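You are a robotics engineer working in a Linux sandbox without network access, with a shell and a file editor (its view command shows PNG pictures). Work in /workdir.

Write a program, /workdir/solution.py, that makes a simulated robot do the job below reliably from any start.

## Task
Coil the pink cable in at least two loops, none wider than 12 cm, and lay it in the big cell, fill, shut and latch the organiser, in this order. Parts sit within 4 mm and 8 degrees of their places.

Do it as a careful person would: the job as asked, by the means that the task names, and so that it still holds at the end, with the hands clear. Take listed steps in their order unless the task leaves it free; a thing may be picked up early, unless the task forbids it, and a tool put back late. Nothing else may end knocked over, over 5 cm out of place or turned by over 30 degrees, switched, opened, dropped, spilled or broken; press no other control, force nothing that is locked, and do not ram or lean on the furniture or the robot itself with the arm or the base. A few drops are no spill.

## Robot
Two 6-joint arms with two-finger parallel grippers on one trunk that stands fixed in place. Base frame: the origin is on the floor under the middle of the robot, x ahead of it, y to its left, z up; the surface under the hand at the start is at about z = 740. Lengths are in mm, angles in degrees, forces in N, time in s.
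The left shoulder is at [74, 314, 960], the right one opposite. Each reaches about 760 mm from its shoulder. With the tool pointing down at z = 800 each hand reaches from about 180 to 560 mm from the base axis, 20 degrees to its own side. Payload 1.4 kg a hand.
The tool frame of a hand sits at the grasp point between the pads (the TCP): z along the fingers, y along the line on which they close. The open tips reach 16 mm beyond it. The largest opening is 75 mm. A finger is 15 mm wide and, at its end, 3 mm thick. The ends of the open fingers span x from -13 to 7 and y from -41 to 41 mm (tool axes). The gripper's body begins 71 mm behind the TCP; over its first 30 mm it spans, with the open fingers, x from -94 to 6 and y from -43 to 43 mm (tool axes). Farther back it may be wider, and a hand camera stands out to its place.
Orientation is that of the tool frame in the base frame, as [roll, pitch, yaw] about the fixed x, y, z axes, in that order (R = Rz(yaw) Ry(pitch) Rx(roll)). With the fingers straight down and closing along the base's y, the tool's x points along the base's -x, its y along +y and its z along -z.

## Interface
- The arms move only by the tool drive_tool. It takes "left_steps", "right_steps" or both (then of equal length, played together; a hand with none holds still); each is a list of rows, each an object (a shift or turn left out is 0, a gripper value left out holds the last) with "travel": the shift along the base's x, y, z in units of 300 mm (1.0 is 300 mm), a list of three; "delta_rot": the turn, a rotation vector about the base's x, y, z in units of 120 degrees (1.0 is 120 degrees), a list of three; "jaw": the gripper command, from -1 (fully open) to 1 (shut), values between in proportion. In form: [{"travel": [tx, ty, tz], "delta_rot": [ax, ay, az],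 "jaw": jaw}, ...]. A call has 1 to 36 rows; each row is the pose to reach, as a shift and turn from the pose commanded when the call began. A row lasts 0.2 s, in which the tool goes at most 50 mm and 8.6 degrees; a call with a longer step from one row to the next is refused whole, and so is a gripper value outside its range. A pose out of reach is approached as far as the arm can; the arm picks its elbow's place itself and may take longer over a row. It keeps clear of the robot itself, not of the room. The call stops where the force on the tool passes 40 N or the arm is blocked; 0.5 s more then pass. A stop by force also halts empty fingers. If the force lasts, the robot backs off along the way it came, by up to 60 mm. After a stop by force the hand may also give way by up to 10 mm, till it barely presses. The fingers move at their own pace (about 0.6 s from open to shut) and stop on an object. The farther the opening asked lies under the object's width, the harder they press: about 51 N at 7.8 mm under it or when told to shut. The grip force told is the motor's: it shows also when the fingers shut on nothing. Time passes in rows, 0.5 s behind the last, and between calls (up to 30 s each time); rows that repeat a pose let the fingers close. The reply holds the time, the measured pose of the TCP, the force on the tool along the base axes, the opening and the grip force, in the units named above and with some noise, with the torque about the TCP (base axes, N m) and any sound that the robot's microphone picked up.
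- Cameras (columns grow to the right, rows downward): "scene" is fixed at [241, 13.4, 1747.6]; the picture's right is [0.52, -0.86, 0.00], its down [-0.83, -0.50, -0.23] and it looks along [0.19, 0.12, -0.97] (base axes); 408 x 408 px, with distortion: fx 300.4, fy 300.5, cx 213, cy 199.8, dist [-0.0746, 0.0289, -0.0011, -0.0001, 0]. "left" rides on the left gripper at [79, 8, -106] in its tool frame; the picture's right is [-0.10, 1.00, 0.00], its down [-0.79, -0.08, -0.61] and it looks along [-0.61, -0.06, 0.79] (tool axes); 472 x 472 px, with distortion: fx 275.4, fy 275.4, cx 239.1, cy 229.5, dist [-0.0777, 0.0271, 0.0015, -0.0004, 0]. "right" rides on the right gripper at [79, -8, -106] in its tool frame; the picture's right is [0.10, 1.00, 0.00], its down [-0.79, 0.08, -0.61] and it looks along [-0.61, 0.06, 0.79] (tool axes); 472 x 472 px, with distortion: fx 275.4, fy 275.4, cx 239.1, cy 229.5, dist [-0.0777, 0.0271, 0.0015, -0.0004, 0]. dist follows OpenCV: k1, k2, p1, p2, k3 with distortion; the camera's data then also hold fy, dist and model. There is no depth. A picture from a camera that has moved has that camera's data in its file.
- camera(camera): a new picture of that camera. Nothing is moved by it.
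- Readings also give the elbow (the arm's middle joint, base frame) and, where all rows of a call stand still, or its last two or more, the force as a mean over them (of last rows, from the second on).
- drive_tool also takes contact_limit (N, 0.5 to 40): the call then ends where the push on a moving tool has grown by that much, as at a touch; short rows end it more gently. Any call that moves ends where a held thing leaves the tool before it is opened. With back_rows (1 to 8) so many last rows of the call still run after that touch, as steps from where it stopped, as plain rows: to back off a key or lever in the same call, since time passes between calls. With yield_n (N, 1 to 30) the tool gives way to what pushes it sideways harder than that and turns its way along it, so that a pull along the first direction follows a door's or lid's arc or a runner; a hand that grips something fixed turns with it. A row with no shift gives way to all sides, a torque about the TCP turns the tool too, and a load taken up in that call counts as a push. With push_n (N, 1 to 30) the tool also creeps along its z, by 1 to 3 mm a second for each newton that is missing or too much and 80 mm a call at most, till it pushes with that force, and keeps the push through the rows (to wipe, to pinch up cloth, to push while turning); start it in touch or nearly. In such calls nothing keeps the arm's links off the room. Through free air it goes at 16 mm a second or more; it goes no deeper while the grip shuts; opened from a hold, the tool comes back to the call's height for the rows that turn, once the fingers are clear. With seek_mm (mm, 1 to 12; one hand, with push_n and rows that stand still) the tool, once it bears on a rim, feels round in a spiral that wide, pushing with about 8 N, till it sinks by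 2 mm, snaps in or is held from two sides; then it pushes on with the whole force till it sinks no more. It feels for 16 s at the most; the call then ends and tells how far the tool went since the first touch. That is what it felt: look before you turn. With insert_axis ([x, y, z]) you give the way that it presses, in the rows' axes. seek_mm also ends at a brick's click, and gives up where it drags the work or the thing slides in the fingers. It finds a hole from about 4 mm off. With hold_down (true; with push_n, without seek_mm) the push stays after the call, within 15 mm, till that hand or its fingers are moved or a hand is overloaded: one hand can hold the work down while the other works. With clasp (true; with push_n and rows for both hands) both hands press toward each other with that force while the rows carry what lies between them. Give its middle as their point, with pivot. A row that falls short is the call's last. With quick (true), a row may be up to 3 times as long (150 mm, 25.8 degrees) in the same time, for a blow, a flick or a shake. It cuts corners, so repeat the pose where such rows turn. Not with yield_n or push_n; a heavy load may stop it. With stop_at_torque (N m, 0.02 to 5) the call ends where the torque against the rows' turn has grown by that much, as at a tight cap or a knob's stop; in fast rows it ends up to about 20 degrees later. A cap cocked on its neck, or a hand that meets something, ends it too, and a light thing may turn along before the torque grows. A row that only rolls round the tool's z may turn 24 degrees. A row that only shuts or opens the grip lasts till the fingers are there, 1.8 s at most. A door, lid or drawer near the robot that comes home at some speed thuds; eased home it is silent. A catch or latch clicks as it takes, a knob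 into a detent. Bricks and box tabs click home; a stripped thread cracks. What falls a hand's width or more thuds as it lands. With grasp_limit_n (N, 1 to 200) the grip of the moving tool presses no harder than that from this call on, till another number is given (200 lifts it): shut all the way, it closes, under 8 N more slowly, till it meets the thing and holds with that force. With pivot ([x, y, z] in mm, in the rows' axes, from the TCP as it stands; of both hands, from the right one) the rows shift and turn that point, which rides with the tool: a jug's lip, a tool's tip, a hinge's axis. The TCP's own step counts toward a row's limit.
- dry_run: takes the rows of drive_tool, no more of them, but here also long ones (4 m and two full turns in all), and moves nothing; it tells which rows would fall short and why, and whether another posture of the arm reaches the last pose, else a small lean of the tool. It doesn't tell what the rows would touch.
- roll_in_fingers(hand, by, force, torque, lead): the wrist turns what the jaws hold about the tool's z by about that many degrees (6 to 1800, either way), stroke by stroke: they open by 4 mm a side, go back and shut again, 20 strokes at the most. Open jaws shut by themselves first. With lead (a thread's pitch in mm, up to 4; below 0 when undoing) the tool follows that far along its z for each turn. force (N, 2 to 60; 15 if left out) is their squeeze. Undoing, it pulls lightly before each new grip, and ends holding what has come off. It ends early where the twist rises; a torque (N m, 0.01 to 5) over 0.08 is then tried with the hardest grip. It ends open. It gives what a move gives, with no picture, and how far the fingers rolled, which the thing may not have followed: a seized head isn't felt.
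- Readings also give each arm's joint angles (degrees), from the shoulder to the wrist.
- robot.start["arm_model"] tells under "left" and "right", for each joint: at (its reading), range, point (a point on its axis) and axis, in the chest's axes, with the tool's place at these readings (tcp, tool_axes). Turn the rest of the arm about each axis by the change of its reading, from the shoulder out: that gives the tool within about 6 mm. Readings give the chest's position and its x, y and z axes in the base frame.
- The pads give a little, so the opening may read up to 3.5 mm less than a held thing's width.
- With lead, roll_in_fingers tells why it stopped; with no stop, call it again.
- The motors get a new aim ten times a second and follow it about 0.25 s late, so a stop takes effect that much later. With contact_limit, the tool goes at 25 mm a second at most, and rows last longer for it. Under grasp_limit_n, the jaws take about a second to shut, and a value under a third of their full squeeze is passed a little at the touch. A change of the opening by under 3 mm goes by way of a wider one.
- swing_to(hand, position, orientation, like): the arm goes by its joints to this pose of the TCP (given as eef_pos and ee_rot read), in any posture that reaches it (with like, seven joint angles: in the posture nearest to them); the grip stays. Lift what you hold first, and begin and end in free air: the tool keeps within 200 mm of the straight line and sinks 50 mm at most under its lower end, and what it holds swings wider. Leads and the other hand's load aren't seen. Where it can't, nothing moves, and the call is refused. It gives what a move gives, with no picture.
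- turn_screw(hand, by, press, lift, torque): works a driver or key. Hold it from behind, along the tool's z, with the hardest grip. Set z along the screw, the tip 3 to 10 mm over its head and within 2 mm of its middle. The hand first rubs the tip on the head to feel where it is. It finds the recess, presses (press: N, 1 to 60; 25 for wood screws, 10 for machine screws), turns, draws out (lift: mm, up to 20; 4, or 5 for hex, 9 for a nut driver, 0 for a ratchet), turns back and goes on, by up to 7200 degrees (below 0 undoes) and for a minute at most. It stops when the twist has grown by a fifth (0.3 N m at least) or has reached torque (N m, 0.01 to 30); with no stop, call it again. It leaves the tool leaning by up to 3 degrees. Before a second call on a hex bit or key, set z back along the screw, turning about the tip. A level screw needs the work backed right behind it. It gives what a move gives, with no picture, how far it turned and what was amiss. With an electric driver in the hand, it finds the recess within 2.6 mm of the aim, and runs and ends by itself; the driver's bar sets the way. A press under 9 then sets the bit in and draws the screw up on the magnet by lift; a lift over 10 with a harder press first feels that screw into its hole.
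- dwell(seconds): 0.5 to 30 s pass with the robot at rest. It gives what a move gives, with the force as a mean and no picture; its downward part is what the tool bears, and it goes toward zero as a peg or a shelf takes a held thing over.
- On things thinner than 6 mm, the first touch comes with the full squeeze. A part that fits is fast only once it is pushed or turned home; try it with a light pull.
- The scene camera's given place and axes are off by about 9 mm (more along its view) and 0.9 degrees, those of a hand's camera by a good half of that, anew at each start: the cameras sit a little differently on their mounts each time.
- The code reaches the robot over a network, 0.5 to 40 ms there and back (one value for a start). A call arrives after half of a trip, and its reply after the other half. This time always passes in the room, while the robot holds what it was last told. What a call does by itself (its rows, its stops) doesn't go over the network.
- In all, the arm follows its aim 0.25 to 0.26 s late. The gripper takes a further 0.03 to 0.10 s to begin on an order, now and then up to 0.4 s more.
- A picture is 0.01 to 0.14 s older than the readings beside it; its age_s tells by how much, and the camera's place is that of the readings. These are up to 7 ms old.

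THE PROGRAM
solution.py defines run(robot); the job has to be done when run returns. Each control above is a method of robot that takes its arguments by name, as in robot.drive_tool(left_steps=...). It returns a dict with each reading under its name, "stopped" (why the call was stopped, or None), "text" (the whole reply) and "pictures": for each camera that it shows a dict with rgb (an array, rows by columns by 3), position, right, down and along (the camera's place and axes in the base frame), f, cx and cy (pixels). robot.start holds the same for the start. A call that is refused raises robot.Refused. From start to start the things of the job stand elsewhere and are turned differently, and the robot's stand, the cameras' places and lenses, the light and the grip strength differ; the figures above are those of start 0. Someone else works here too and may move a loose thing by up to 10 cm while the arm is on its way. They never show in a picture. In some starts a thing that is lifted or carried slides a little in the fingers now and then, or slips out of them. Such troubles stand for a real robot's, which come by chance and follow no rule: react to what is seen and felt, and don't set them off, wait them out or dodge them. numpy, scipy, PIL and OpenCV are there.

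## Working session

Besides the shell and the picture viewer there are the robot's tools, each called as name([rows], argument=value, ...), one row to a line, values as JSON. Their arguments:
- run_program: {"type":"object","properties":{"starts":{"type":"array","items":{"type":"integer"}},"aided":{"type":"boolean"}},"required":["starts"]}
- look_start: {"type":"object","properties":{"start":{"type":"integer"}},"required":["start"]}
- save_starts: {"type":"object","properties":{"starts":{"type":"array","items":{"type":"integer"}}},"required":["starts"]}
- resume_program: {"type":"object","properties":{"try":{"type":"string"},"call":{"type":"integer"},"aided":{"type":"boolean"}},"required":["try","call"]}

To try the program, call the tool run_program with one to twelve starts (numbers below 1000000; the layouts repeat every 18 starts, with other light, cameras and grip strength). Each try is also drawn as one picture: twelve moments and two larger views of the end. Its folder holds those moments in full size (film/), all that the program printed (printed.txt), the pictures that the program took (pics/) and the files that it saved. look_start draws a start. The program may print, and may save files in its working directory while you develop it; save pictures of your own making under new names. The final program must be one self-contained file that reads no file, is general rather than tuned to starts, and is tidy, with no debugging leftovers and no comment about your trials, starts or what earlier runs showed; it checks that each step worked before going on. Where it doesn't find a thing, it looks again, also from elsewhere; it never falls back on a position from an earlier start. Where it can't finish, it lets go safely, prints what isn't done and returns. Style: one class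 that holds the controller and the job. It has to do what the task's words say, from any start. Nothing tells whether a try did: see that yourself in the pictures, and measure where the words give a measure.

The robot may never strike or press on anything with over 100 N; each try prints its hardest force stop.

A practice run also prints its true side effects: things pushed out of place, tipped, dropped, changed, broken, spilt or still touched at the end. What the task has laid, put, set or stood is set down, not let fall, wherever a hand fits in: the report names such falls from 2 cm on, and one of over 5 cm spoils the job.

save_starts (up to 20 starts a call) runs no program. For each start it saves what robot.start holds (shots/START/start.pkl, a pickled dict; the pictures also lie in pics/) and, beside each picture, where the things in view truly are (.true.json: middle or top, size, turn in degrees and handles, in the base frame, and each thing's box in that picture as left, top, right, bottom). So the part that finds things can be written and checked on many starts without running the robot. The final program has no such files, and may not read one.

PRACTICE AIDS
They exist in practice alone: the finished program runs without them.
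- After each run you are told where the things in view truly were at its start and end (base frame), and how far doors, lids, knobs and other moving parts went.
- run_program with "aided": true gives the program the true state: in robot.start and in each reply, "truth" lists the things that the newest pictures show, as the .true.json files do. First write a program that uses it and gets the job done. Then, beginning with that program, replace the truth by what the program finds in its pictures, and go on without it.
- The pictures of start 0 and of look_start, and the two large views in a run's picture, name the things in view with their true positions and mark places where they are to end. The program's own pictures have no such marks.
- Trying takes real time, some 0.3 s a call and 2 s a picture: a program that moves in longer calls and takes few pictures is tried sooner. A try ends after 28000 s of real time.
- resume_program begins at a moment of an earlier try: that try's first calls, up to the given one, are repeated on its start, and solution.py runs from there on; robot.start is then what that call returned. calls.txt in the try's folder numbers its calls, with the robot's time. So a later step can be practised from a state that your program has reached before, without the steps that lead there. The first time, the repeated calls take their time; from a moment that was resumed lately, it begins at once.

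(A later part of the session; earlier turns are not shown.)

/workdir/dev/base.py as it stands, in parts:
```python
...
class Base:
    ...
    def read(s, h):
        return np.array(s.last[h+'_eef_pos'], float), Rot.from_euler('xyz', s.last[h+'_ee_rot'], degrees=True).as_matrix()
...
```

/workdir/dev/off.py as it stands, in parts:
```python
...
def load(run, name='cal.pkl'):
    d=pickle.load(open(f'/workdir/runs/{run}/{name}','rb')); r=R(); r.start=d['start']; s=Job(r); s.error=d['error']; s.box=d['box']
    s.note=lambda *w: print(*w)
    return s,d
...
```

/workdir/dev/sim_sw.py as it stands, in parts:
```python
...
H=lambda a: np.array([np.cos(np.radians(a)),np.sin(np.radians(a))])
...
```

```bash
cd /workdir; sed -n 290,475p dev/job.py
```

```text
    # ---------------------------------------------------------------- pictures

    def picture(self, hand):
        """A picture of a hand's camera with the joint readings that go with it."""
        self.reply = {**self.reply, **self.robot.camera(camera=hand)}
        shot = self.reply['pictures'][hand]
        rgb = np.asarray(shot['rgb'], np.float32)
        return dict(hand=hand, rgb=rgb, angles=self.angles(hand), tool=self.reading(hand),
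                    focal=np.array([shot['f'], shot['fy']]), middle=np.array([shot['cx'], shot['cy']]),
                    dist=np.array(shot['dist'], float), pos=np.array(shot['position'], float),
                    rot=np.array([shot['right'], shot['down'], shot['along']], float).T,
                    bright=np.log(cv2.GaussianBlur(0.6 * rgb[..., 2] + 0.4 * rgb[..., 1], (0, 0), 0.7) + 25))

    def camera(self, view):
        """True place and axes of the camera that took a view."""
        hand, error = view['hand'], self.error[view['hand']]
        pos, rot = self.corrected(hand, view['angles'], view['pos'], view['rot'])
        tool = self.chain(hand, view['angles'] + error[:6])[1]
        return pos + tool @ error[6:9], spin(tool @ error[9:]) @ rot

    def project(self, view, points, camera=None):
        """Pixels of points in the base frame; those out of sight land outside the picture."""
        pos, rot = camera or self.camera(view)
        local = (np.asarray(points, float) - pos) @ rot
        x, y = (local[..., k] / np.maximum(local[..., 2], 1e-3) for k in (0, 1))
        r2 = np.minimum(x * x + y * y, 3.0)
        k1, k2, p1, p2, k3 = view['dist']
        radial = 1 + r2 * (k1 + r2 * (k2 + r2 * k3))
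        bent = np.stack([x * radial + 2 * p1 * x * y + p2 * (r2 + 2 * x * x),
                         y * radial + 2 * p2 * x * y + p1 * (r2 + 2 * y * y)], -1)
        return np.where((r2 < 3.0)[..., None], bent * view['focal'] + view['middle'], -99.0)

    def overhead(self, view, layer, centre, half, height, yaw=0.0, cell=1.0, fill=0.0):
        """A layer of a view on a level plane: rows run along yaw, columns to the left of it."""
        rows, cols = (np.arange(-(n // cell), n // cell + 1) * cell for n in np.broadcast_to(half, 2))
        flat = centre[:2] + rows[:, None, None] * heading(yaw) + cols[None, :, None] * heading(yaw + 90)
        pixels = self.project(view, np.dstack([flat, np.full(flat.shape[:2], height)])).astype(np.float32)
        return cv2.remap(layer, pixels[..., 0], pixels[..., 1], cv2.INTER_LINEAR, borderValue=fill)

    def aim(self, hand, point, yaw=0.0, lean=0.0, roll=0.0, height=920.0):
        """A reachable pose, leaning more if need be, whose camera has the point in the clear part of its picture."""
        for extra in (0, 10, 20, 30, 40):
            rot = facing(yaw, lean + extra, roll)
            eye, ray = rot @ CAMERA, rot @ np.array([-0.28, 0.0, 0.96])
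            pos = np.r_[point[:2] - eye[:2] + ray[:2] * (height + eye[2] - TABLE) / ray[2], height]
            if (pos + rot @ [-130, 0, -130])[0] < 570 and self.reachable(hand, pos, rot):
                return pos, rot
        return None

    def look(self, hand, point, **how):
        """A picture of a place on the table, or None if the hand cannot take it that way."""
        goal = self.aim(hand, np.asarray(point, float), **how)
        if goal is None or not self.move(hand, *goal, jaw=75, hold=1):
            return None
        return self.picture(hand)

    def radial(self, hand, point):
        """Heading from the arm's first axis to a point."""
        return bearing(np.asarray(point)[:2] - self.arm[hand]['points'][0, :2])

    # ---------------------------------------------------------------- the organiser and the calibration

    def placed(self, points, box=None):
        """Base-frame place of (left, back, height) points of the organiser."""
        box = self.box if box is None else box
        points = np.asarray(points, float)
        flat = box[:2] + points[..., :1] * heading(box[2] + 90) + points[..., 1:2] * heading(box[2])
        return np.concatenate([flat, points[..., 2:]], -1)

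    def spot_box(self, view, centre=(330, 20), radius=190, yaws=np.arange(-50, 51, 2.0)):
        """Score and pose of the best match of the organiser's rim in a view."""
        centre, best, half = np.array(centre, float), (0.0, None), radius + 150
        for yaw in yaws:
            top = self.overhead(view, view['bright'], centre, half, RIM, yaw, 2.0, np.nan)
            ridges = []
            for axis in (0, 1):
                ridge = np.nan_to_num(top - np.maximum(np.roll(top, 2, axis), np.roll(top, -2, axis)))
                ridge = ndi.uniform_filter1d(np.clip(ridge, -0.03, 0.08), 7, 1 - axis)
                ridges.append(ndi.maximum_filter1d(ridge, 3, axis).clip(0))
            score = 0
            for (a, b), weight in zip(LINES[:RIM_LINES, :, 1::-1], (1, 1, 1, 1, 2, 2)):
                axis, length = int(a[0] != b[0]), int(np.linalg.norm(b - a) / 2)
                line = ndi.uniform_filter1d(ridges[axis], length, 1 - axis) * length * weight
                score = score + np.roll(line, -np.round((a + b) / 4).astype(int), (0, 1))
            score = score[75:-75, 75:-75]
            if score.max() > best[0]:
                back, left = (np.array(np.unravel_index(score.argmax(), score.shape)) - radius // 2) * 2.0
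                best = score.max(), np.r_[centre + back * heading(yaw) + left * heading(yaw + 90), yaw]
        return best

    def edges(self, view, box, lines, reach):
        """Points on the organiser's lines, each with the nearest bright ridge in the view and the normal there."""
        counts = (np.linalg.norm(lines[:, 1] - lines[:, 0], axis=1) / 4).astype(int)
        points = np.vstack([np.linspace(a, b, n) for (a, b), n in zip(lines, counts)])
        ahead = points + np.repeat((lines[:, 1] - lines[:, 0]) / counts[:, None], counts, 0)
        pixels = self.project(view, self.placed(points, box))
        along = self.project(view, self.placed(ahead, box)) - pixels
        along /= np.linalg.norm(along, axis=1)[:, None] + 1e-9
        normal = np.c_[-along[:, 1], along[:, 0]]
        offsets = np.arange(-reach - 3, reach + 3.1, 0.5)
        across = pixels[:, None] + offsets[:, None] * normal[:, None]
        profile = np.mean([ndi.map_coordinates(view['bright'], (across + k * along[:, None]).T[::-1], order=1,
                                               cval=np.nan).T for k in (-2, 0, 2)], 0)
        flanks = profile[:, :-12], profile[:, 12:]
        ridge = np.nan_to_num(profile[:, 6:-6] - 0.6 * np.maximum(*flanks) - 0.4 * np.minimum(*flanks))
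        offsets = offsets[6:-6]
        peak = (ridge * np.exp(-0.5 * (offsets / reach) ** 2)).argmax(1)
        inner = np.clip(peak, 1, len(offsets) - 2)
        before, top, after = (ridge[np.arange(len(ridge)), inner + k] for k in (-1, 0, 1))
        offset = offsets[inner] + np.clip(0.25 * (before - after) / np.minimum(before - 2 * top + after, -1e-6), -.5, .5)
        good = (top > 0.04) & (peak == inner)
        return points[good], (pixels + offset[:, None] * normal)[good], normal[good]

    def edge_terms(self, view, box, found):
        """Distances of found edges from the model's, and their slopes for the arm's errors and the box's pose."""
        points, pixels, normal = found
        hand, (pos, rot) = view['hand'], self.camera(view)
        world = self.placed(points, box)
        now = self.project(view, world, (pos, rot))
        slope = np.stack([((self.project(view, world + 0.1 * e, (pos, rot)) - now) * normal).sum(1) / 0.1
                          for e in np.eye(3)], 1)
        _, tool, pivots, axes = self.chain(hand, view['angles'] + self.error[hand][:6])

        def about(pivot, axis):
            return np.radians((np.cross(axis, world - pivot) * slope).sum(1))
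        arm = np.c_[np.transpose([-about(p, a) for p, a in zip(pivots, axes)]), -slope @ tool,
                    np.transpose([-about(pos, a) for a in tool.T])]
        return ((pixels - now) * normal).sum(1), arm, np.c_[slope[:, :2], about(np.r_[box[:2], 0], [0, 0, 1])]

    def fingertips(self, views):
        """Pixels of the two open fingertips, which stand dark in all the views of one hand."""
        grey = np.median([view['rgb'].mean(2) / np.median(view['rgb'][:200]) for view in views], 0)
        found = []
        for x, y in np.round(self.tip_pixels(views[0])).astype(int):
            patch = ndi.gaussian_filter(grey[y - 40:y + 60, x - 45:x + 45], 0.7)
            level = (np.percentile(patch[-25:], 25) + np.median(patch[:25])) / 2
            labels = ndi.label(ndi.binary_opening(patch < level, np.ones((2, 2))))[0]
            rows, cols = np.nonzero(labels == np.bincount(labels[-1], minlength=2)[1:].argmax() + 1)
            found.append([cols[rows < rows.min() + 3].mean() + x - 45, rows.min() + y - 40.5])
        return np.array(found)

    def tip_pixels(self, view):
        """Where the open fingertips should show in a view."""
        pos, rot = self.corrected(view['hand'], view['angles'], *view['tool'])
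        return self.project(view, pos + np.array([[6, -39, 15.5], [6, 39, 15.5]]) @ rot.T)

    def tip_terms(self, view, found):
        """Distances of the found fingertips from the model's, and their slopes for the camera's mount."""
        error, now, slopes = self.error[view['hand']], self.tip_pixels(view), []
        for k in range(6, 12):
            error[k] += 0.01
            slopes.append((self.tip_pixels(view) - now).ravel() / 0.01)
            error[k] -= 0.01
        return (found - now).ravel(), np.transpose(slopes)

    def calibrate(self, views):
        """Fit both arms' joint offsets and camera mounts, and the organiser's pose, to its lines in the views."""
        self.box = np.median([view['box'] for view in views], 0)
        prior = np.r_[np.tile([2.0] * 5 + [3.0] + [3.5] * 3 + [0.5] * 3, 2), 100, 100, 100] ** -2.0
        own = [[view for view in views if view['hand'] == hand] for hand in HANDS]
        tips = [self.fingertips(some) for some in own]
        for first, (count, reach) in enumerate(((RIM_LINES, 6), (RIM_LINES, 8), (RIM_LINES, 5), (None, 5), (None, 3.5),
                                                (None, 2.5), (None, 2.5))):
            found = [self.edges(view, self.box if first else view['box'], LINES[:count], reach) for view in views]
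            for scale in (4, 1, 0.4) if first else (100, 10, 3, 1):
                normal = np.diag(prior)
                pull = -prior * np.r_[self.error['left'], self.error['right'], 0, 0, 0]
                for view, edges in zip(views, found):
                    miss, arm, box = self.edge_terms(view, self.box, edges)
                    jac = np.zeros((len(miss), 27))
                    jac[:, 12 * HANDS.index(view['hand']):][:, :12], jac[:, 24:] = arm, box
                    weighted = jac.T * 0.25 / (1 + (miss / (scale * reach / 2)) ** 2)
                    normal, pull = normal + weighted @ jac, pull + weighted @ miss
                    view['fit'] = int((np.abs(miss) < 1).sum())
                for k, (some, seen) in enumerate(zip(own, tips)):
                    (miss, jac), mount = self.tip_terms(some[0], seen), slice(12 * k + 6, 12 * k + 12)
                    if abs(miss[1] - miss[3]) < 5:
                        normal[mount, mount] += 10 * jac.T @ jac
                        pull[mount] += 10 * jac.T @ miss
                step = np.linalg.solve(normal, pull)
                self.error = {hand: self.error[hand] + step[12 * k:12 * k + 12] for k, hand in enumerate(HANDS)}
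                self.box = self.box + step[24:]

    def survey(self):
        """Find the organiser and calibrate both arms on it."""
        for hand in sorted(HANDS, key=lambda h: -SIDE[h] * self.pose(h)[0][1]):
```

```bash
cd /workdir; cat dev/opt_lobe.py; cat dev/rod.py; cat dev/t_dry2.py; cat dev/hook.py; cat dev/mk.sh
```

```text
import sys,time,pickle; sys.path.insert(0,'/workdir/dev')
from sim_sw import *
from sim_rel import setshape
def halves():
    out=[]
    for S in (S1,S13):
        P=resample(S,45); a=np.unwrap(np.arctan2(*np.diff(P,axis=0).T[::-1])); k=np.diff(a)
        out+=[(k,0),(k[::-1],1)]
    return out
HV=halves()
def world(seed,L,dt=.004):
    g=np.random.default_rng(seed); k,wide=HV[seed%4]; L=L+g.uniform(-25,25); n=int(round(L/20.1))
    s=W(np.c_[np.linspace(0,1,5)*L,np.full(5,-400)],l0=.015,l1=.038 if wide else .028,settle=.004,Lgb=98*g.uniform(.92,1.08),gj=g.uniform(.7,1.1),mu=g.uniform(.5,.8),mub=g.uniform(.4,.8),ky=g.uniform(.9,1.1)/50,mw=.15,ms=.15 if wide else .07,n=n,L=L,box=(0,0,g.uniform(-35,35)),dt=dt).init()
    mem=np.clip(np.r_[k,0][-(n+1):],-.45,.45)+g.normal(0,.06,n+1); mem[-1]+=g.uniform(0,.7); mem[0]+=g.uniform(0,.5)
    sg=np.where(np.arange(n+1)<s.mid,-1,1)
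    # start: an arc from the anchor, rising to the plug
    Ls=s.lens*1000; t=np.radians(180+np.r_[0,np.cumsum(mem)]*0+np.linspace(0,200,n+2)); up=np.radians(np.linspace(0,25,n+2))
    P=np.vstack([[0,0,0],np.cumsum(Ls[:,None]*np.c_[np.cos(t)*np.cos(up),np.sin(t)*np.cos(up),np.sin(up)],0)]); P+=[0,50,45]-(P[0]+P[1])/2
    s.m.qpos_spring[s.qz]=mem*sg; s.m.qpos_spring[s.qy]=g.normal(0,.05,n+1); setshape(s,P)
    s.grab(0,0,R=Rz(180)); s.gap[0]=4.2; s.flip[0]=180*g.integers(2); s.put(0,np.r_[0,50,45,180,0,0.])
    c,R=s.seg(n+1); s.grab(1,n+1,R=R); s.gap[1]=10 if wide else 8; s.flip[1]=180; s.st[1]=np.r_[c,380,-25*H(20)]
    return s,g
NW=6
def unpack(x): return x[:4],x[4:].reshape(NW,4)
def run(x,seed,L,Y,log=False):
    s,g=world(seed,L); A,Wp=unpack(x); ea=np.r_[g.normal(0,5,2),g.normal(0,2)]; eh=np.r_[g.normal(0,5,2),g.normal(0,2)]; Y=Y+g.uniform(-25,25)
    hy=180+A[2]+g.normal(0,6); anchor=(0,np.r_[0,A[0],A[1]]+ea,hy,40*H(hy-90)+A[3]*H(hy))
    lean=lambda z:-np.clip(z/8,0,35)*H(45)
    for j,w in enumerate(Wp):
        y=180+Y-w[3]; tg=[(1,w[:3]+eh,y,lean(w[2])*g.uniform(.3,1.2))]
        T=1.0 if j==0 else .55
        s.to(T,*(tg+[anchor] if j==0 else tg))
        if log: s.snap(j)
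    s.run(.1); s.release(1); s.run(.5); P=s.pts()
    if not np.isfinite(P).all(): return 100,[]
    Q=P[3:,:2]@Rz(s.box[2])[:2,:2]; out=np.maximum(np.abs(Q)-[60,64],0).max(1); z=P[3:,2]
    a=np.unwrap(np.arctan2(P[:,1],P[:,0])); turn=(a[-1]-a[0])/2/np.pi; r=np.linalg.norm(P[:-1,:2],axis=1)
    c=np.sqrt(out.max())+.1*out.mean()+.15*np.maximum(z[3:]-20,0).mean()+.04*max(0,z[3:].max()-25)+6*max(0,1.3-turn*440/L)+.05*max(0,r.max()-56)+.05*max(0,25-r.min())
    if log: s.snap('%.1f t%.2f'%(c,turn))
    return c,[(t,P,Hh,s.box[2]) for t,P,Hh in s.log]
def limits(x):
    A,Wp=unpack(x); p=0
    p+=max(0,ZA-A[1])+max(0,A[0]-58)+max(0,abs(A[3])-25)*.3
    for j,w in enumerate(Wp):
        p+=max(0,w[2]-330)*.2+max(0,-w[3])*.3+max(0,np.hypot(w[0],w[1])-150)*.2
        if w[2]<220: p+=max(0,80-np.hypot(w[0],w[1]-A[0]))*.3+max(0,w[1]-(A[0]-50))*.3
        p+=max(0,(14 if np.hypot(w[0],w[1])<42 else 40)-w[2])*.5
    p+=max(0,Wp[-1,2]-24)*.5+max(0,np.hypot(*Wp[-1,:2])-42)*.5
    return p*.3
ZA=24
def ev(a): return run(*a)[0]
def show(x,L,Y,seeds,pool):
    R=pool.starmap(run,[(x,k,L,Y,True) for k in seeds]); ims=[draw([l[:3] for l in r[1]],box=np.array([0,0,r[1][0][3]]),span=230,size=120,cols=7) for r in R]
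    cv2.imwrite('/workdir/v/a.png',np.vstack([np.hstack(ims[i:i+2]) for i in range(0,len(ims),2)])); return [round(r[0],1) for r in R]
X0=np.r_[48,26,10,10, 0,-10,300,120, 25,-20,240,90, 25,-5,180,60, -20,-25,120,30, -10,-45,60,0, 25,-30,20,0.]
SG=np.r_[5,4,15,10,np.tile([22,22,25,35],5),15,12,3,15.]
def cma(x,sg,L,Y,gens,pool,lam=16,ns=3,name='o'):
    n=len(x); mu=lam//2; w=np.log(mu+.5)-np.log(np.arange(1,mu+1)); w/=w.sum(); me=1/(w**2).sum()
    C=np.eye(n); pc=np.zeros(n); cc=4/(n+4); c1=2/((n+1.3)**2+me)*3; cm=3*2*(me-2+1/me)/((n+2)**2+me); g=np.random.default_rng(); sig=1
    for it in range(gens):
        B=np.linalg.cholesky(C); Z=g.standard_normal((lam//2,n))@B.T; Z=np.vstack([Z,-Z]); X=x+sig*Z*sg; seeds=g.integers(10**6)*4+np.arange(ns)+g.integers(4)
        f=np.array(pool.map(ev,[(c,int(k),L,Y) for c in X for k in seeds],chunksize=ns)).reshape(lam,ns).mean(1); F=f+[limits(c) for c in X]
        o=np.argsort(F)[:mu]; d=w@Z[o]; x=x+sig*d*sg; pc=(1-cc)*pc+np.sqrt(cc*(2-cc)*me)*d
        C=(1-c1-cm)*C+c1*np.outer(pc,pc)+cm*(Z[o].T*w)@Z[o]; sig*=.975
        print(it,'med %.2f best %.2f lim %.2f'%(np.median(f),f[o[0]],limits(x)),flush=True); pickle.dump(x,open(f'/workdir/v/{name}.pkl','wb'))
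    return x
if __name__=='__main__':
    L,Y,gens=map(int,sys.argv[1:4]); name=sys.argv[4]; x=pickle.load(open(f'/workdir/v/{sys.argv[5]}.pkl','rb')) if len(sys.argv)>5 else X0
    with Pool(2) as pool:
        if gens: x=cma(x,SG*(float(sys.argv[6]) if len(sys.argv)>6 else 1),L,Y,gens,pool,name=name)
        t=time.time(); print(show(x,L,Y,range(10),pool),time.time()-t); print(np.round(x[:4])); print(np.round(x[4:]).reshape(-1,4))
import numpy as np, mujoco, cv2
from scipy.spatial.transform import Rotation as Rot
from scipy.interpolate import splprep, splev
def resample(P,n):
    P=np.asarray(P,float); s=np.r_[0,np.cumsum(np.linalg.norm(np.diff(P,axis=0),axis=1))]
    t=np.linspace(0,s[-1],n); return np.c_[[np.interp(t,s,P[:,k]) for k in range(P.shape[1])]].T
def smooth(P,n=400):
    t,u=splprep(np.asarray(P,float).T,s=0); return np.array(splev(np.linspace(0,1,n),t)).T
def quat(R): return Rot.from_matrix(R).as_quat()[[3,0,1,2]]
class Rod:
    """shape: 2D polyline (mm) from the wide plug's back to the small plug's back. z=0 is the table."""
    def __init__(s,shape,l0=0.038,l1=0.028,settle=0.3,Lgb=80,gj=0.7,mu=0.6,mub=0.4,ky=1/45,mw=0.2,ms=0.08,n=44,L=885,box=None,dt=0.002,keep=1.0):
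        P=resample(shape,n+1); e=np.diff(P,axis=0); a=np.unwrap(np.arctan2(e[:,1],e[:,0]))
        a=np.r_[a[0],a,a[-1]]; l=L/n/1000; rho=0.02; EI=rho*9.81*(Lgb/1000)**3; s.EI=EI
        s.n=n; s.l=l; s.ky=ky*1000*l
        lens=np.r_[l0,np.full(n,l),l1]; s.lens=lens; mid=(n+2)//2; s.mid=mid
        k=EI/l; dmp=k*0.02; arm=max(k*dt*dt*1.0,2e-8)
        def geom(i,sg):
            c=sg*lens[i]/2
            if i==0: return f'<geom type="box" pos="{c} 0 0" size="{l0/2} {0.0075 if l0>.03 else .002} {0.004 if l0>.03 else .002}" mass="{mw*rho}"/>'
            if i==n+1: return f'<geom type="box" pos="{c} 0 0" size="{l1/2} {0.0075 if l1>.03 else .0055} {0.004 if l1>.03 else .003}" mass="{ms*rho}"/>'
            return f'<geom type="capsule" fromto="0 0 0 {sg*lens[i]} 0 0" size="0.0019" mass="{rho*l}"/>'
        def J(i): return ''.join(f'<joint name="{ax}{i}" axis="{v}" stiffness="{k*g}" damping="{dmp*g}" armature="{arm}"/>' for ax,v,g in (('z','0 0 1',1),('y','0 1 0',1),('x','1 0 0',gj)))
        fw=''.join(f'<body name="b{i}" pos="{lens[i-1]} 0 0">{J(i)}{geom(i,1)}' for i in range(mid+1,n+2))+'</body>'*(n+1-mid)
        bw=''.join(f'<body name="b{i}" pos="{0 if i==mid-1 else -lens[i+1]} 0 0">{J(i)}{geom(i,-1)}' for i in range(mid-1,-1,-1))+'</body>'*mid
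        B=''
        if box is not None:
            w=lambda x,y,sx,sy,z=.0135,sz=.0135: f'<geom type="box" pos="{x} {y} {z}" size="{sx} {sy} {sz}" friction="{mub}" priority="2" contype="1" conaffinity="0"/>'
            B=f'<body pos="{box[0]/1000} {box[1]/1000} 0" euler="0 0 {box[2]}">'+w(0,.0335,.064,.1015,-.003,.005)+w(.063,.0335,.001,.1015)+w(-.063,.0335,.001,.1015)+w(0,-.067,.064,.001)+w(0,.067,.064,.001)+w(0,.134,.064,.001)+w(0,.1,.001,.033)+w(.031,.1,.028,.028,.012,.01)+\
              f'<geom type="box" pos="0.131 .0335 .0165" euler="0 8.4 0" size=".065 .1015 .002" friction="{mub}" priority="2" contype="1" conaffinity="0"/></body>'
        H=''.join(f'<body name="h{h}" mocap="true" pos="0 0 2"/>'+''.join(f'<body name="f{h}{j}" mocap="true" pos="0 {j} 3"><geom type="mesh" mesh="fin" friction="0.8" priority="3" contype="1" conaffinity="0"/><geom type="box" size="0.05 0.036 0.05" pos="0.044 0 0.137" friction="0.8" priority="3" contype="1" conaffinity="0"/></body>' for j in (0,1)) for h in (0,1))
        E=''.join(f'<weld name="w{h}_{i}" body1="h{h}" body2="b{i}" active="false" solref="0.004 1" solimp="0.999 0.9999 0.001" torquescale="0.5"/>' for h in (0,1) for i in range(n+2))
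        xml=f'''<mujoco><option timestep="{dt}" integrator="implicitfast" cone="elliptic" impratio="10" tolerance="1e-6" iterations="20" jacobian="sparse"/>
<asset><mesh name="fin" scale=".001 .001 .001" vertex="-7 -1.5 0 -7 1.5 0 8 -1.5 0 8 1.5 0 -7 -2 87 -7 2 87 70 -2 87 70 2 87"/></asset><default><geom friction="{mu}" solref="0.005 1" solimp="0.97 0.995 0.001"/></default>
<worldbody><geom type="plane" size="2 2 .1" priority="1" contype="1" conaffinity="0"/>{B}{H}<body name="b{mid}"><freejoint/>{geom(mid,1)}{fw}{bw}</body></worldbody><equality>{E}</equality></mujoco>'''
        s.m=m=mujoco.MjModel.from_xml_string(xml); s.d=d=mujoco.MjData(m); s.box=box
        s.bid=np.array([m.body(f'b{i}').id for i in range(n+2)])
        ids=[i for i in range(n+2) if i!=mid]
        s.qz=np.array([m.joint(f'z{i}').qposadr[0] for i in ids]); s.qy=s.qz+1; s.qx=s.qz+2
        ang=np.array([a[i]-a[i-1] if i>mid else a[i]-a[i+1] for i in ids])
        d.qpos[s.qz]=ang; m.qpos_spring[s.qz]=ang*keep
        d.qpos[:3]=[*(P[mid-1]/1000),0.004]; d.qpos[3:7]=[np.cos(a[mid]/2),0,0,np.sin(a[mid]/2)]
        s.hand=[None,None]; s.log=[]; s.hp=[None,None]
        s.run(settle)
    def pts(s):
        X=s.d.xpos[s.bid]; A=s.d.xmat[s.bid].reshape(-1,3,3)[:,:,0]; m=s.mid
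        return 1000*np.vstack([X[:m]-A[:m]*s.lens[:m,None],X[m:],X[-1]+A[-1]*s.lens[-1]])
    def seg(s,i):
        P=s.pts(); return (P[i]+P[i+1])/2, s.d.xmat[s.bid[i]].reshape(3,3).copy()
    def plastic(s):
        q,r=s.d.qpos,s.m.qpos_spring; dz,dy=q[s.qz]-r[s.qz],q[s.qy]-r[s.qy]; n=np.hypot(dz,dy)+1e-9
        f=np.maximum(0,1-s.ky/n); r[s.qz]+=f*dz; r[s.qy]+=f*dy
    def run(s,T,fn=None):
        n=max(1,int(round(T/s.m.opt.timestep)))
        for k in range(n):
            if fn: fn((k+1)/n)
            mujoco.mj_step(s.m,s.d)
            if k%10==0: s.plastic()
    def setp(s,h,p,R):
        s.hp[h]=(np.array(p,float),R); s.d.mocap_pos[3*h]=np.array(p)/1000; s.d.mocap_quat[3*h]=quat(R)
    def grab(s,h,segs,p=None,R=None):
        segs=np.atleast_1d(segs); c,Rs=s.seg(segs[0])
        if p is None: p=c
        if R is None: R=Rot.from_euler('z',np.arctan2(Rs[1,0],Rs[0,0])).as_matrix()
        s.setp(h,p,R)
        for i in segs:
            e=s.m.equality(f'w{h}_{i}').id; b=s.bid[i]; Rb=s.d.xmat[b].reshape(3,3); c=s.seg(i)[0]/1000
            s.m.eq_data[e,:3]=Rb.T@(c-s.d.xpos[b]); s.m.eq_data[e,3:6]=R.T@(c-np.array(p)/1000); s.m.eq_data[e,6:10]=quat(R.T@Rb); s.d.eq_active[e]=1
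    def release(s,h):
        s.d.eq_active[h*(s.n+2):(h+1)*(s.n+2)]=0; s.hp[h]=None
    def move(s,T,*tg):
        """tg: (h, p, rotvec degrees)"""
        st=[(h,s.hp[h][0],np.array(p,float),s.hp[h][1],np.radians(rv)) for h,p,rv in tg]
        def fn(u):
            for h,p0,p1,R0,rv in st: s.setp(h,p0+(p1-p0)*u,Rot.from_rotvec(rv*u).as_matrix()@R0)
        s.run(T,fn)
    def snap(s,t=''): s.log.append((t,s.pts(),[None if h is None else h[0].copy() for h in s.hp]))
def draw(log,box=None,c=(0,0),span=400,size=260,cols=6):
    ims=[]
    for t,P,H in log:
        k=size/span; im=np.full((size+size//2,size,3),245,np.uint8)
        tp=lambda p:(int((size/2-(p[1]-c[1])*k)*16),int((size/2-(p[0]-c[0])*k)*16)); sd=lambda p:(tp(p)[0],int((size*1.5-4-p[2]*k)*16))
        if box is not None:
            R=Rot.from_euler('z',box[2],degrees=True).as_matrix()[:2,:2]
            Q=np.array([[62,66],[62,-66],[-62,-66],[-62,66]])@R.T+box[:2]
            cv2.polylines(im,[np.int32([tp(q) for q in Q])],True,(90,90,90),1,cv2.LINE_AA,4)
            cv2.rectangle(im,sd([0,box[1]+66,27]),sd([0,box[1]-66,0]),(90,90,90),1,cv2.LINE_AA,4)
        for i in np.argsort(P[1:,2]+P[:-1,2]):
            z=(P[i,2]+P[i+1,2])/2; col=(140,60,230) if z<12 else (0,150,230) if z<27 else (200,120,0)
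            w=4 if i==0 else 3 if i==len(P)-2 else 1
            cv2.line(im,tp(P[i]),tp(P[i+1]),col,w,cv2.LINE_AA,4); cv2.line(im,sd(P[i]),sd(P[i+1]),col,w,cv2.LINE_AA,4)
        for h in H:
            if h is not None: cv2.circle(im,tp(h),60,(0,140,0),1,cv2.LINE_AA,4)
        cv2.putText(im,str(t),(3,12),0,0.4,(0,0,0),1); im[:,-1]=0; im[-1]=0; ims.append(im)
    while len(ims)%cols: ims.append(np.zeros_like(ims[0]))
    return np.vstack([np.hstack(ims[r:r+cols]) for r in range(0,len(ims),cols)])
px1=[(292,130),(290,155),(285,180),(268,205),(240,217),(200,221),(160,218),(125,225),(95,245),(78,275),(68,310),(57,410),(64,455),(85,495),(125,522),(170,538),(260,555),(340,565),(400,568),(450,562),(490,548),(520,520),(545,472),(555,420),(558,360),(555,320),(538,287),(510,265),(465,254),(420,240),(396,218),(386,190),(386,160),(390,138)]
S1=smooth([(543-v*.6,-83-u*.6) for u,v in px1])
px13=[(68,138),(55,163),(44,188),(22,202),(0,212),(-17,235),(-14,263),(0,283),(30,314),(62,337),(100,346),(140,342),(200,318),(260,293),(300,272),(320,238),(314,202),(285,178),(235,164),(200,168),(175,187),(155,210),(132,219),(113,210),(109,188),(120,168)]
S13=smooth([(533-v,12-u) for u,v in px13])

def test(s, robot):
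    import os
    g = np.random.default_rng(int(os.getcwd().split('start')[-1])); out = []
    for h in sorted(HANDS, key=lambda h: -SIDE[h] * s.pose(h)[0][1]): s.park(h)
    for h in HANDS:
        s.move(h, [330, 60 * SIDE[h], 860], facing(-40 * SIDE[h]))
        p0, r0 = s.command[h]; n = 0
        while n < 70:
            y, z = g.uniform(-130, 170) if g.random() < .7 else SIDE[h] * g.uniform(170, 400), g.choice([762, 775, 790, 830, 870, 910])
            rot = turn(np.r_[heading(g.uniform(0, 360)), 0], g.uniform(0, 55)) @ facing(s.radial(h, [250, y]) + g.uniform(-110, 110))
            xs = [x for x in np.arange(340, 129, -6.) if s.solve(h, np.array([x, y, z]), rot) is not None]
            if len(xs) < 22 or xs[0] < 330: continue
            n += 1
            rows = [dict(travel=list((np.array([x, y, z]) - p0) / 300), delta_rot=list(twist(rot @ r0.T) / 120)) for x in xs]
            try: out.append((h, xs, y, z, rot, robot.dry_run(**{h + '_steps': rows})['text']))
            except robot.Refused as e: out.append((h, xs, y, z, rot, 'REF' + str(e)))
        s.park(h)
    pickle.dump(out, open('dry.pkl', 'wb'))


import pickle, traceback
def run(robot):
    np.set_printoptions(precision=1, suppress=True, linewidth=200, legacy='1.25')
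    if 'RESUME' in globals():
        now = robot.start; robot.start = pickle.load(open(f'/workdir/runs/{RESUME}/cal.pkl', 'rb'))['start']; s = Job(robot)
        s.__dict__.update(pickle.load(open(f'/workdir/runs/{RESUME}/{globals().get("STATE", "state")}.pkl', 'rb'))); s.reply = {**s.reply, **now}
        s.command = {h: s.reading(h) for h in HANDS}; s.target = {h: s.pose(h) for h in HANDS}
    else: s = Job(robot)
    try: test(s, robot)
    except Exception: s.note(traceback.format_exc()[-900:]); print('EXC')
cd /workdir; cat dev/job.py dev/$1.py dev/hook.py > solution.py; python -m py_compile solution.py
```

View /workdir/start0/pics/000_scene.png

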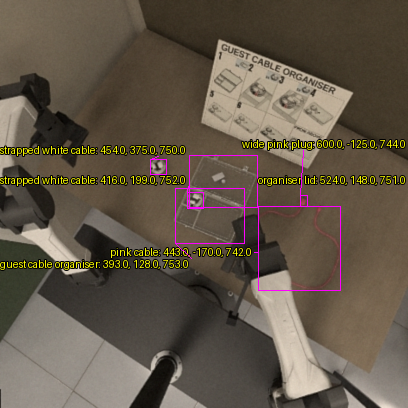

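```bash
cd /workdir
cat dev/sim_sw.py | head -70; cat dev/off.py; cat > dev/fit_beam.py <<'E'
import pickle,re,numpy as np,collections
D=[]
for k in (1,2,3): D+=[(k,)+d for d in pickle.load(open(f'/workdir/runs/044_start{k}/dry.pkl','rb'))]
c=collections.Counter(re.sub(r'[-\d.]+','#',re.sub(r'row \d+, ','',d[-1]))[:160] for d in D)
for t,n in c.most_common(12): print(n,t)
print(D[0][-1]); print(D[1][-1])
E
python dev/fit_beam.py
```

```text
import sys; sys.path.insert(0,'/workdir/dev')
from rod import *
from sim_rel import widths
from multiprocessing import Pool
H=lambda a: np.array([np.cos(np.radians(a)),np.sin(np.radians(a))])
wrap=lambda a:(a+180)%360-180
Rz=lambda a:Rot.from_euler('z',a,degrees=True).as_matrix()
def Lean(v): return Rot.from_rotvec(np.radians([-v[1],v[0],0])).as_matrix()   # top leans toward v (degrees)
class W(Rod):
    """hand state: position, yaw of the held piece's forward direction, lean vector"""
    def init(s): s.st=[None,None]; s.gap=[0,0]; s.flip=[0,0]; s.seg_of=[0,0]; return s
    def put(s,h,st):
        s.st[h]=st; R=Lean(st[4:6])@Rz(st[3]); Rod.setp(s,h,st[:3],R); F=R@Rz(s.flip[h])
        for j,sg in enumerate((1,-1)):
            s.d.mocap_pos[3*h+1+j]=(st[:3]+F@[0,sg*s.gap[h],-3])/1000; s.d.mocap_quat[3*h+1+j]=quat(F)
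    def release(s,h):
        Rod.release(s,h); s.d.mocap_pos[3*h+1:3*h+3,2]=3
    def take(s,h,i,near,flip=0):
        c,R=s.seg(i); y=np.degrees(np.arctan2(R[1,0],R[0,0]))+(180 if i==0 else 0); y=near+wrap(y-near)
        s.gap[h]=10 if i==0 else 8 if i==s.n+1 else 4.2; s.flip[h]=flip; s.seg_of[h]=i
        s.grab(h,i,R=Rz(y)); s.put(h,np.r_[c,y,0,0]); return y
    def to(s,T,*tg):
        a=[(h,s.st[h].copy(),np.r_[p,y,(l[0] if l else s.st[h][4:6])]) for h,p,y,*l in tg]
        def fn(u):
            for h,p,q in a: s.put(h,p+(q-p)*u)
        s.run(T,fn)
    def up(s,h,d,T=.4): s.to(T,(h,s.st[h][:3]+[0,0,d],s.st[h][3]))
def lay(s,h,sg,ax,o,y1,pe,snaps=(5,11,17)):
    """sg=+1 counter-clockwise. ax: angle of the anchor round the cell."""
    y0=s.st[h][3]; N=20
    def P(u):
        a=pe-sg*(1-u)*o.ph; r=o.rho+(o.re-o.rho)*u
        return [*(r*H(a)-o.off*H(ax)*(1-u)),o.ze+(o.h-o.ze)*(1-u)]
    ya=y0+(y1-y0)*o.pre
    s.to(1.5,(h,P(0),ya)); s.snap('top')
    for j in range(1,N+1):
        u=j/N; s.to(.2,(h,P(u),ya+(y1-ya)*min(1,u/o.done)))
        if j in snaps: s.snap(j)
    s.snap('end'); s.release(h); s.run(.8); s.snap('free')
def trial(kw):
    o=dict(mid=22,h=300,rho=30,re=35,ph=360,off=20,pre=.5,done=.9,ze=16,mu=.65,mub=.65,Lgb=98,gj=1,sh=13,ra=62,za=12,YA=-343,YB=343,ax=225,pe=60,m2=18,anc=1); o.update(kw); o=type('o',(),o)
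    S={13:S13,1:S1}[o.sh]; S=S-S[0]+[130,-200]
    s=W(S,Lgb=o.Lgb,gj=o.gj,mu=o.mu,mub=o.mub,ky=1/50,mw=.15,ms=.07,box=(0,0,0)).init()
    s.take(0,0,0,180); s.up(0,80); s.to(2.5,(0,[-20,330,70],90)); s.up(0,0)
    s.take(1,o.mid,270,180); s.up(1,50)
    s.to(1.2,(1,[*(o.ra*H(o.ax)),60],o.ax+90,45*H(o.ax)),(0,[60,330,60],0)); s.up(1,o.za-60); s.snap(str(list(kw.values())))
    lay(s,0,-1,o.ax,o,o.YA,o.pe)
    s.release(1); s.run(.6); s.snap('swap')
    s.take(1,s.n+1,-60); s.up(1,10); p=s.st[1][:3]
    if o.anc:
        P=s.pts()[10:28]; i=10+np.argmax((P[:-1,:2]+P[1:,:2])@H(135)); y=s.take(0,i,225,180)
        s.to(.6,(0,[*(o.ra*H(135)),o.za],225,45*H(135)))
    s.to(1,(1,[80,-300,40],30))
    lay(s,1,1,135,o,o.YB,-o.pe,(8,14))
    s.release(0); s.run(.6); s.snap('done')
    print(kw,widths(s.pts()),flush=True)
    return s.log
def main(trial):
    A=eval(sys.argv[1])
    with Pool(2) as p: L=p.map(trial,A)
    m=max(map(len,L))
    cv2.imwrite('/workdir/v/a.png',np.vstack([draw(l,box=np.array([0,0,0.]),c=(0,0),span=230,size=135,cols=m) for l in L]))
if __name__=='__main__': main(trial)
import pickle, sys, numpy as np, cv2, json, glob
sys.path.insert(0,'/workdir/dev')
from job import *
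np.set_printoptions(precision=1, suppress=True, linewidth=200, legacy='1.25')
class R: pass
def load(run, name='cal.pkl'):
    d=pickle.load(open(f'/workdir/runs/{run}/{name}','rb')); r=R(); r.start=d['start']; s=Job(r); s.error=d['error']; s.box=d['box']
    s.note=lambda *w: print(*w)
    return s,d
def overlay(s,v,k=2):
    im=cv2.resize(np.uint8(np.clip(v['rgb'][...,::-1]*1.3,0,255)),None,fx=k,fy=k,interpolation=cv2.INTER_CUBIC)
    for a,b in LINES:
        for p in s.project(v,s.placed(np.linspace(a,b,14))): cv2.circle(im,tuple(np.int32((p+.5)*k*16-8)),20,(0,0,255),-1,cv2.LINE_AA,4)
    return im
def sheet(ims,cols,path):
    ims=list(ims)
    while len(ims)%cols: ims.append(np.zeros_like(ims[0]))
    cv2.imwrite(path,np.vstack([np.hstack(ims[r:r+cols]) for r in range(0,len(ims),cols)]))
def startview(st,h):
    shot=st['pictures'][h]; rgb=np.asarray(shot['rgb'],np.float32)
    return dict(hand=h,rgb=rgb,dist=np.array(shot['dist'],float),focal=np.array([shot['f'],shot['fy']]),middle=np.array([shot['cx'],shot['cy']]),pos=np.array(shot['position'],float),rot=np.array([shot['right'],shot['down'],shot['along']],float).T,angles=np.array(st[h+'_joint angles'])[JOINTS],bright=np.log(cv2.GaussianBlur(0.6 * rgb[..., 2] + 0.4 * rgb[..., 1], (0, 0), 0.7) + 25))
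def shot(k):
    st=pickle.load(open(f'/workdir/shots/{k}/start.pkl','rb')); r=R(); r.start=st; T={}
    for f in glob.glob(f'/workdir/shots/{k}/pics/*.true.json'):
        for t in json.load(open(f))['things']: T[t['name']]=t
    return Job(r),st,T
45 every row is in reach
24 right hand would fall short: #, #, #, #, #, #, #, #, #, #, # (row #: the arm would meet the robot's body; short by # mm and # degrees; no clear posture reaches 
20 left hand would fall short: #, #, #, #, #, #, #, #, #, #, # (row #: the arm would meet the robot's body; short by # mm and # degrees; no clear posture reaches t
18 left hand would fall short: #, #, #, #, #, #, #, #, #, #, #, # (row #: the arm would meet the robot's body; short by # mm and # degrees; no clear posture reache
14 right hand would fall short: #, #, #, #, #, #, #, #, #, #, #, # (row #: the arm would meet the robot's body; short by # mm and # degrees; no clear posture reach
13 left hand would fall short: #, #, #, #, #, #, #, #, #, #, #, #, # (row #: the arm would meet the robot's body; short by # mm and # degrees; no clear posture rea
12 right hand would fall short: #, #, #, #, #, #, #, #, # (row #: the arm would meet the robot's body; short by # mm and # degrees; no clear posture reaches the la
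12 right hand would fall short: #, #, #, #, #, #, #, #, #, # (row #: the arm would meet the robot's body; short by # mm and # degrees; no clear posture reaches the
11 left hand would fall short: #, #, #, #, #, #, #, # (row #: the arm would meet the robot's body; short by # mm and # degrees; no clear posture reaches the last p
11 left hand would fall short: #, #, #, #, #, # (row #: the arm would meet the robot's body; short by # mm and # degrees; no clear posture reaches the last pose fr
11 right hand would fall short: #, #, #, #, #, #, #, #, #, #, #, #, # (row #: the arm would meet the robot's body; short by # mm and # degrees; no clear posture re
10 left hand would fall short: #, #, #, #, #, #, #, #, #, #, #, #, #, #, # (row #: the arm would meet the robot's body; short by # mm and # degrees; no clear postu
left hand would fall short: row 21, 22, 23, 24, 25, 26, 27, 28, 29, 30, 31, 32, 33, 34, 35, 36 (row 21: the arm would meet the robot's body; short by 4.0 mm and 0.0 degrees; no clear posture reaches the last pose from here)
left hand would fall short: row 23, 24, 25, 26, 27, 28, 29, 30, 31, 32, 33, 34, 35 (row 23: the arm would meet the robot's body; short by 4.0 mm and 0.0 degrees; no clear posture reaches the last pose from here)
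```

```bash
cd /workdir; cat > dev/fit_beam.py <<'E'
import pickle,re,numpy as np,collections
from scipy.optimize import least_squares
np.set_printoptions(precision=1,suppress=True,linewidth=170)
D=[]
for k in (1,2,3): D+=[(k,)+d for d in pickle.load(open(f'/workdir/runs/044_start{k}/dry.pkl','rb'))]
P,R,T,K,Hd=[],[],[],[],[]
for k,h,xs,y,z,rot,t in D:
    m=re.search(r"row (\d+): the arm would meet the robot's body; short by ([\d.]+)",t)
    if m and int(m[1])>1: x=xs[int(m[1])-1]+float(m[2]); T.append(1)
    elif 'every row' in t: x=xs[-1]; T.append(0)
    else: print(t[-200:]); continue
    P.append([x,y,z]); R.append(rot*(1 if h=='left' else np.array([1,-1,1]))); K.append(k); Hd.append(h)
P,R,T,K=map(np.array,(P,R,T,K)); print(len(P),T.sum())
S0=np.array([[0,0,0,10],[85,8,-115,25],[-80,30,-85,15],[-80,-30,-85,15],[-10,30,-85,15],[-10,-30,-85,15],[-44,0,-140,45],[-44,0,-240,45],[0,35,0,5],[0,-35,0,5],[-110,0,-150,20.]])
def dist(p):
    x0,z0,z1=p[:3]; S=p[3:].reshape(-1,4); W=P[:,None]+np.einsum('nij,kj->nki',R,S[:,:3])
    dx=W[...,0]-x0; dz=np.maximum(z0-W[...,2],W[...,2]-z1); d=np.hypot(np.maximum(dx,0),np.maximum(dz,0))+np.minimum(np.maximum(dx,dz),0)
    return d-S[:,3]
def res(p):
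    d=dist(p).min(1); return np.r_[np.where(T==1,d,np.minimum(d,0)),.03*(p[3:]-S0.ravel()),.1*(p[0]-165)]
best=None; g=np.random.default_rng(0)
for it in range(10):
    p0=np.r_[165,g.uniform(740,830),g.uniform(850,900),S0.ravel()+g.normal(0,6,S0.size)]
    r=least_squares(res,p0,loss='soft_l1',f_scale=3,max_nfev=80)
    if best is None or r.cost<best.cost: best=r
p=best.x; print(p[:3]); d=dist(p); print(np.c_[p[3:].reshape(-1,4),np.bincount(d.argmin(1)[T==1],minlength=len(S0))])
e=res(p)[:len(P)]; print('pct',np.percentile(e,[1,5,25,50,75,95,99]))
for k in (1,2,3): print(k,np.median(e[(K==k)&(T==1)]))
for i in np.argsort(-abs(e))[:12]: print(Hd[i],K[i],P[i],T[i],round(e[i]),d[i].argmin(),R[i][:,2])
E
OMP_NUM_THREADS=1 python dev/fit_beam.py
```

```text
420 375
[142.9 801.9 851.5]
[[ -18.2  -33.8   41.4    9.9   11. ]
 [  90.4    6.7 -125.9   32.6   61. ]
 [ -92.9   41.3  -87.3   34.2    5. ]
 [ -82.2  -49.3  -60.3   37.7   61. ]
 [  -3.6   51.   -57.5   35.2   44. ]
 [  -1.5  -50.8  -55.2   34.9   69. ]
 [ -28.9  -26.4  -95.9   22.9    0. ]
 [ -19.4   16.  -262.8    5.4    0. ]
 [   0.4   39.7    8.9   29.6   47. ]
 [  -1.5  -34.3    1.5   34.2   70. ]
 [ -56.7  -27.  -172.8   32.     7. ]]
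pct [-11.4  -4.5  -1.3   0.    1.1  11.5  25. ]
1 0.1293753184572921
2 -0.45952698786090096
3 0.10777834681276488
left 1 [253.  370.9 910. ] 1 74 1 [ 0.6  0.2 -0.8]
right 2 [ 281.  -342.8  910. ] 1 49 1 [ 0.7  0.1 -0.7]
right 1 [ 186.  -373.6  790. ] 1 -42 1 [ 0.   0.8 -0.6]
left 3 [227.  354.5 870. ] 1 32 8 [ 0.2  0.4 -0.9]
left 2 [254.  360.2 870. ] 1 27 1 [ 0.6  0.3 -0.8]
left 3 [197. 392. 910.] 1 25 8 [ 0.2 -0.1 -1. ]
right 3 [ 172.  -287.7  910. ] 1 25 8 [-0.2  0.1 -1. ]
left 1 [204. 311. 870.] 1 24 9 [-0.1  0.5 -0.9]
left 2 [170.  210.6 910. ] 1 24 8 [-0.3 -0.4 -0.9]
left 2 [181.  348.4 910. ] 1 23 8 [ 0.2  0.4 -0.9]
left 2 [199.  308.6 790. ] 1 21 9 [-0.1  0.1 -1. ]
right 2 [ 170.  -120.8  910. ] 1 21 9 [ 0.4  0.7 -0.6]
```

```bash
cd /workdir; python - <<'E'
s=open('dev/opt_lobe.py').read()
s=s.replace("lean=lambda z:-np.clip(z/8,0,35)*H(45)","ld=H(270+g.uniform(-45,45)); lean=lambda z:(15+z/14)*ld")
s=s.replace("lean(w[2])*g.uniform(.3,1.2)","lean(w[2])*g.uniform(.5,1.2)")
s=s.replace("        p+=max(0,(14 if","        p+=max(0,(XMIN if w[2]<170 else -90)-w[0])*.3+max(0,w[0]-(90 if w[2]>170 else XMAX))*.3\n        p+=max(0,(14 if")
s=s.replace("ZA=24","ZA=28\nimport os\nXMIN=float(os.environ.get('XMIN',-200)); XMAX=float(os.environ.get('XMAX',200))")
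open('dev/opt_lobe.py','w').write(s)
E
export OMP_NUM_THREADS=1; (XMAX=25 nohup nice python dev/opt_lobe.py 440 425 40 oA o470 .7 > v/oA.txt 2>&1; cp v/a.png v/oA.png; XMIN=-25 nohup nice python dev/opt_lobe.py 440 515 45 oB o470 .9 > v/oB.txt 2>&1; cp v/a.png v/oB.png) > /dev/null 2>&1 &
sed -i "s#'/workdir/v/a.png'#'/workdir/v/o.png'#" dev/opt_lobe.py; cat dev/t_f2.py | head -30; cat dev/lg.sh dev/tiles.sh; ls runs/043_start*/ | head -30
```

```text
def test(s, robot):
    import os
    wide, count, side, w, grow = [(False, 3, 45, 38, .035), (True, 3, 48, 38, .035), (False, 4, 45, 38, .035), (True, 4, 48, 38, .035), (False, 3, 55, 46, .025), (False, 2, 45, 38, .035)][int(os.getcwd().split('start')[-1]) // 18 % 6]
    views = s.survey()
    pickle.dump(dict(views=views, error=s.error, box=s.box, start={k: v for k, v in robot.start.items() if k != 'pictures'}), open('cal.pkl', 'wb'))
    s.note('variant', wide, count, side, w, grow)
    for k in range(2):
        if s.hand_over(wide): break
        s.park('left'); s.park('right')
    else: return s.note('no hand over')
    s.bench = np.array([325., -410])
    s.move('left', s.target['left'][0] * [1, 1, 0] + [0, 0, 880])
    s.move('left', *s.anchor(s.box[1] + 445 + 130, 900))
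    for k in range(2):
        plug = s.find_plug('right', [(470, -150)] + PLUG_PLACES, lambda plug: True)
        if plug and s.take_plug('right', plug): break
    else: return s.note('no second')
    s.drive({'left': s.anchor(700, 920), 'right': s.winder(-90, 920)})
    s.drive({'left': s.anchor(880, 920), 'right': s.winder(-90, 920)})
    length = s.kink(880, 1, 172, 45)
    strand, sense, middle = s.corner()
    for n in range(count - 1):
        k = len(strand) - side // 2
        yaw = bearing(strand[k + 4] - strand[k - 4]) + 180 * (sense < 0); radial = s.radial('right', strand[k])
        s.note('held', s.pinch('right', strand[k], facing(np.clip(yaw, radial - 113, radial + 113)), 20))
        length = s.kink(length - side - 40, sense, 172, 45)
        strand, _, middle = s.corner()
    pickle.dump(dict(error=s.error, box=s.box, level=s.level, bench=s.bench), open('state.pkl', 'wb')); s.note('HOOK', sense)
    s.note('wound', s.wind(middle, sense, w, grow, (295, -445) if sense > 0 else (320, -380)))
cd /workdir; for d in runs/$1_*; do echo "== $d"; grep -v -e '^[0-9.]* plug' -e pinch -e '  taut' -e ' spy' -e ' held' -e ' box' -e '^ ' $d/log.txt | cut -c1-${2:-130} | awk '/stroke/{printf "%s/%s ", $4, $6; next} {print}'; done
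cd /workdir; python - "$@" <<'P'
import cv2,numpy as np,glob,sys
I=[cv2.imread(f) for f in sorted(glob.glob(f'runs/{sys.argv[1]}_start*/{sys.argv[2] if len(sys.argv)>2 else "tiles"}.png'))]
print(sorted(glob.glob(f'runs/{sys.argv[1]}_start*/tiles.png')))
cv2.imwrite('v/a.png',np.vstack([np.vstack([i,np.full((4,i.shape[1],3),255,np.uint8)]) for i in I]))
P
runs/043_start2/:
cal.pkl
calls.txt
film
film.png
log.txt
pics
printed.txt
solution.py
state.pkl
tiles.png

runs/043_start20/:
cal.pkl
calls.txt
film
film.png
log.txt
pics
printed.txt
solution.py
state.pkl
tiles.png

runs/043_start38/:
cal.pkl
calls.txt
film
film.png
log.txt
```

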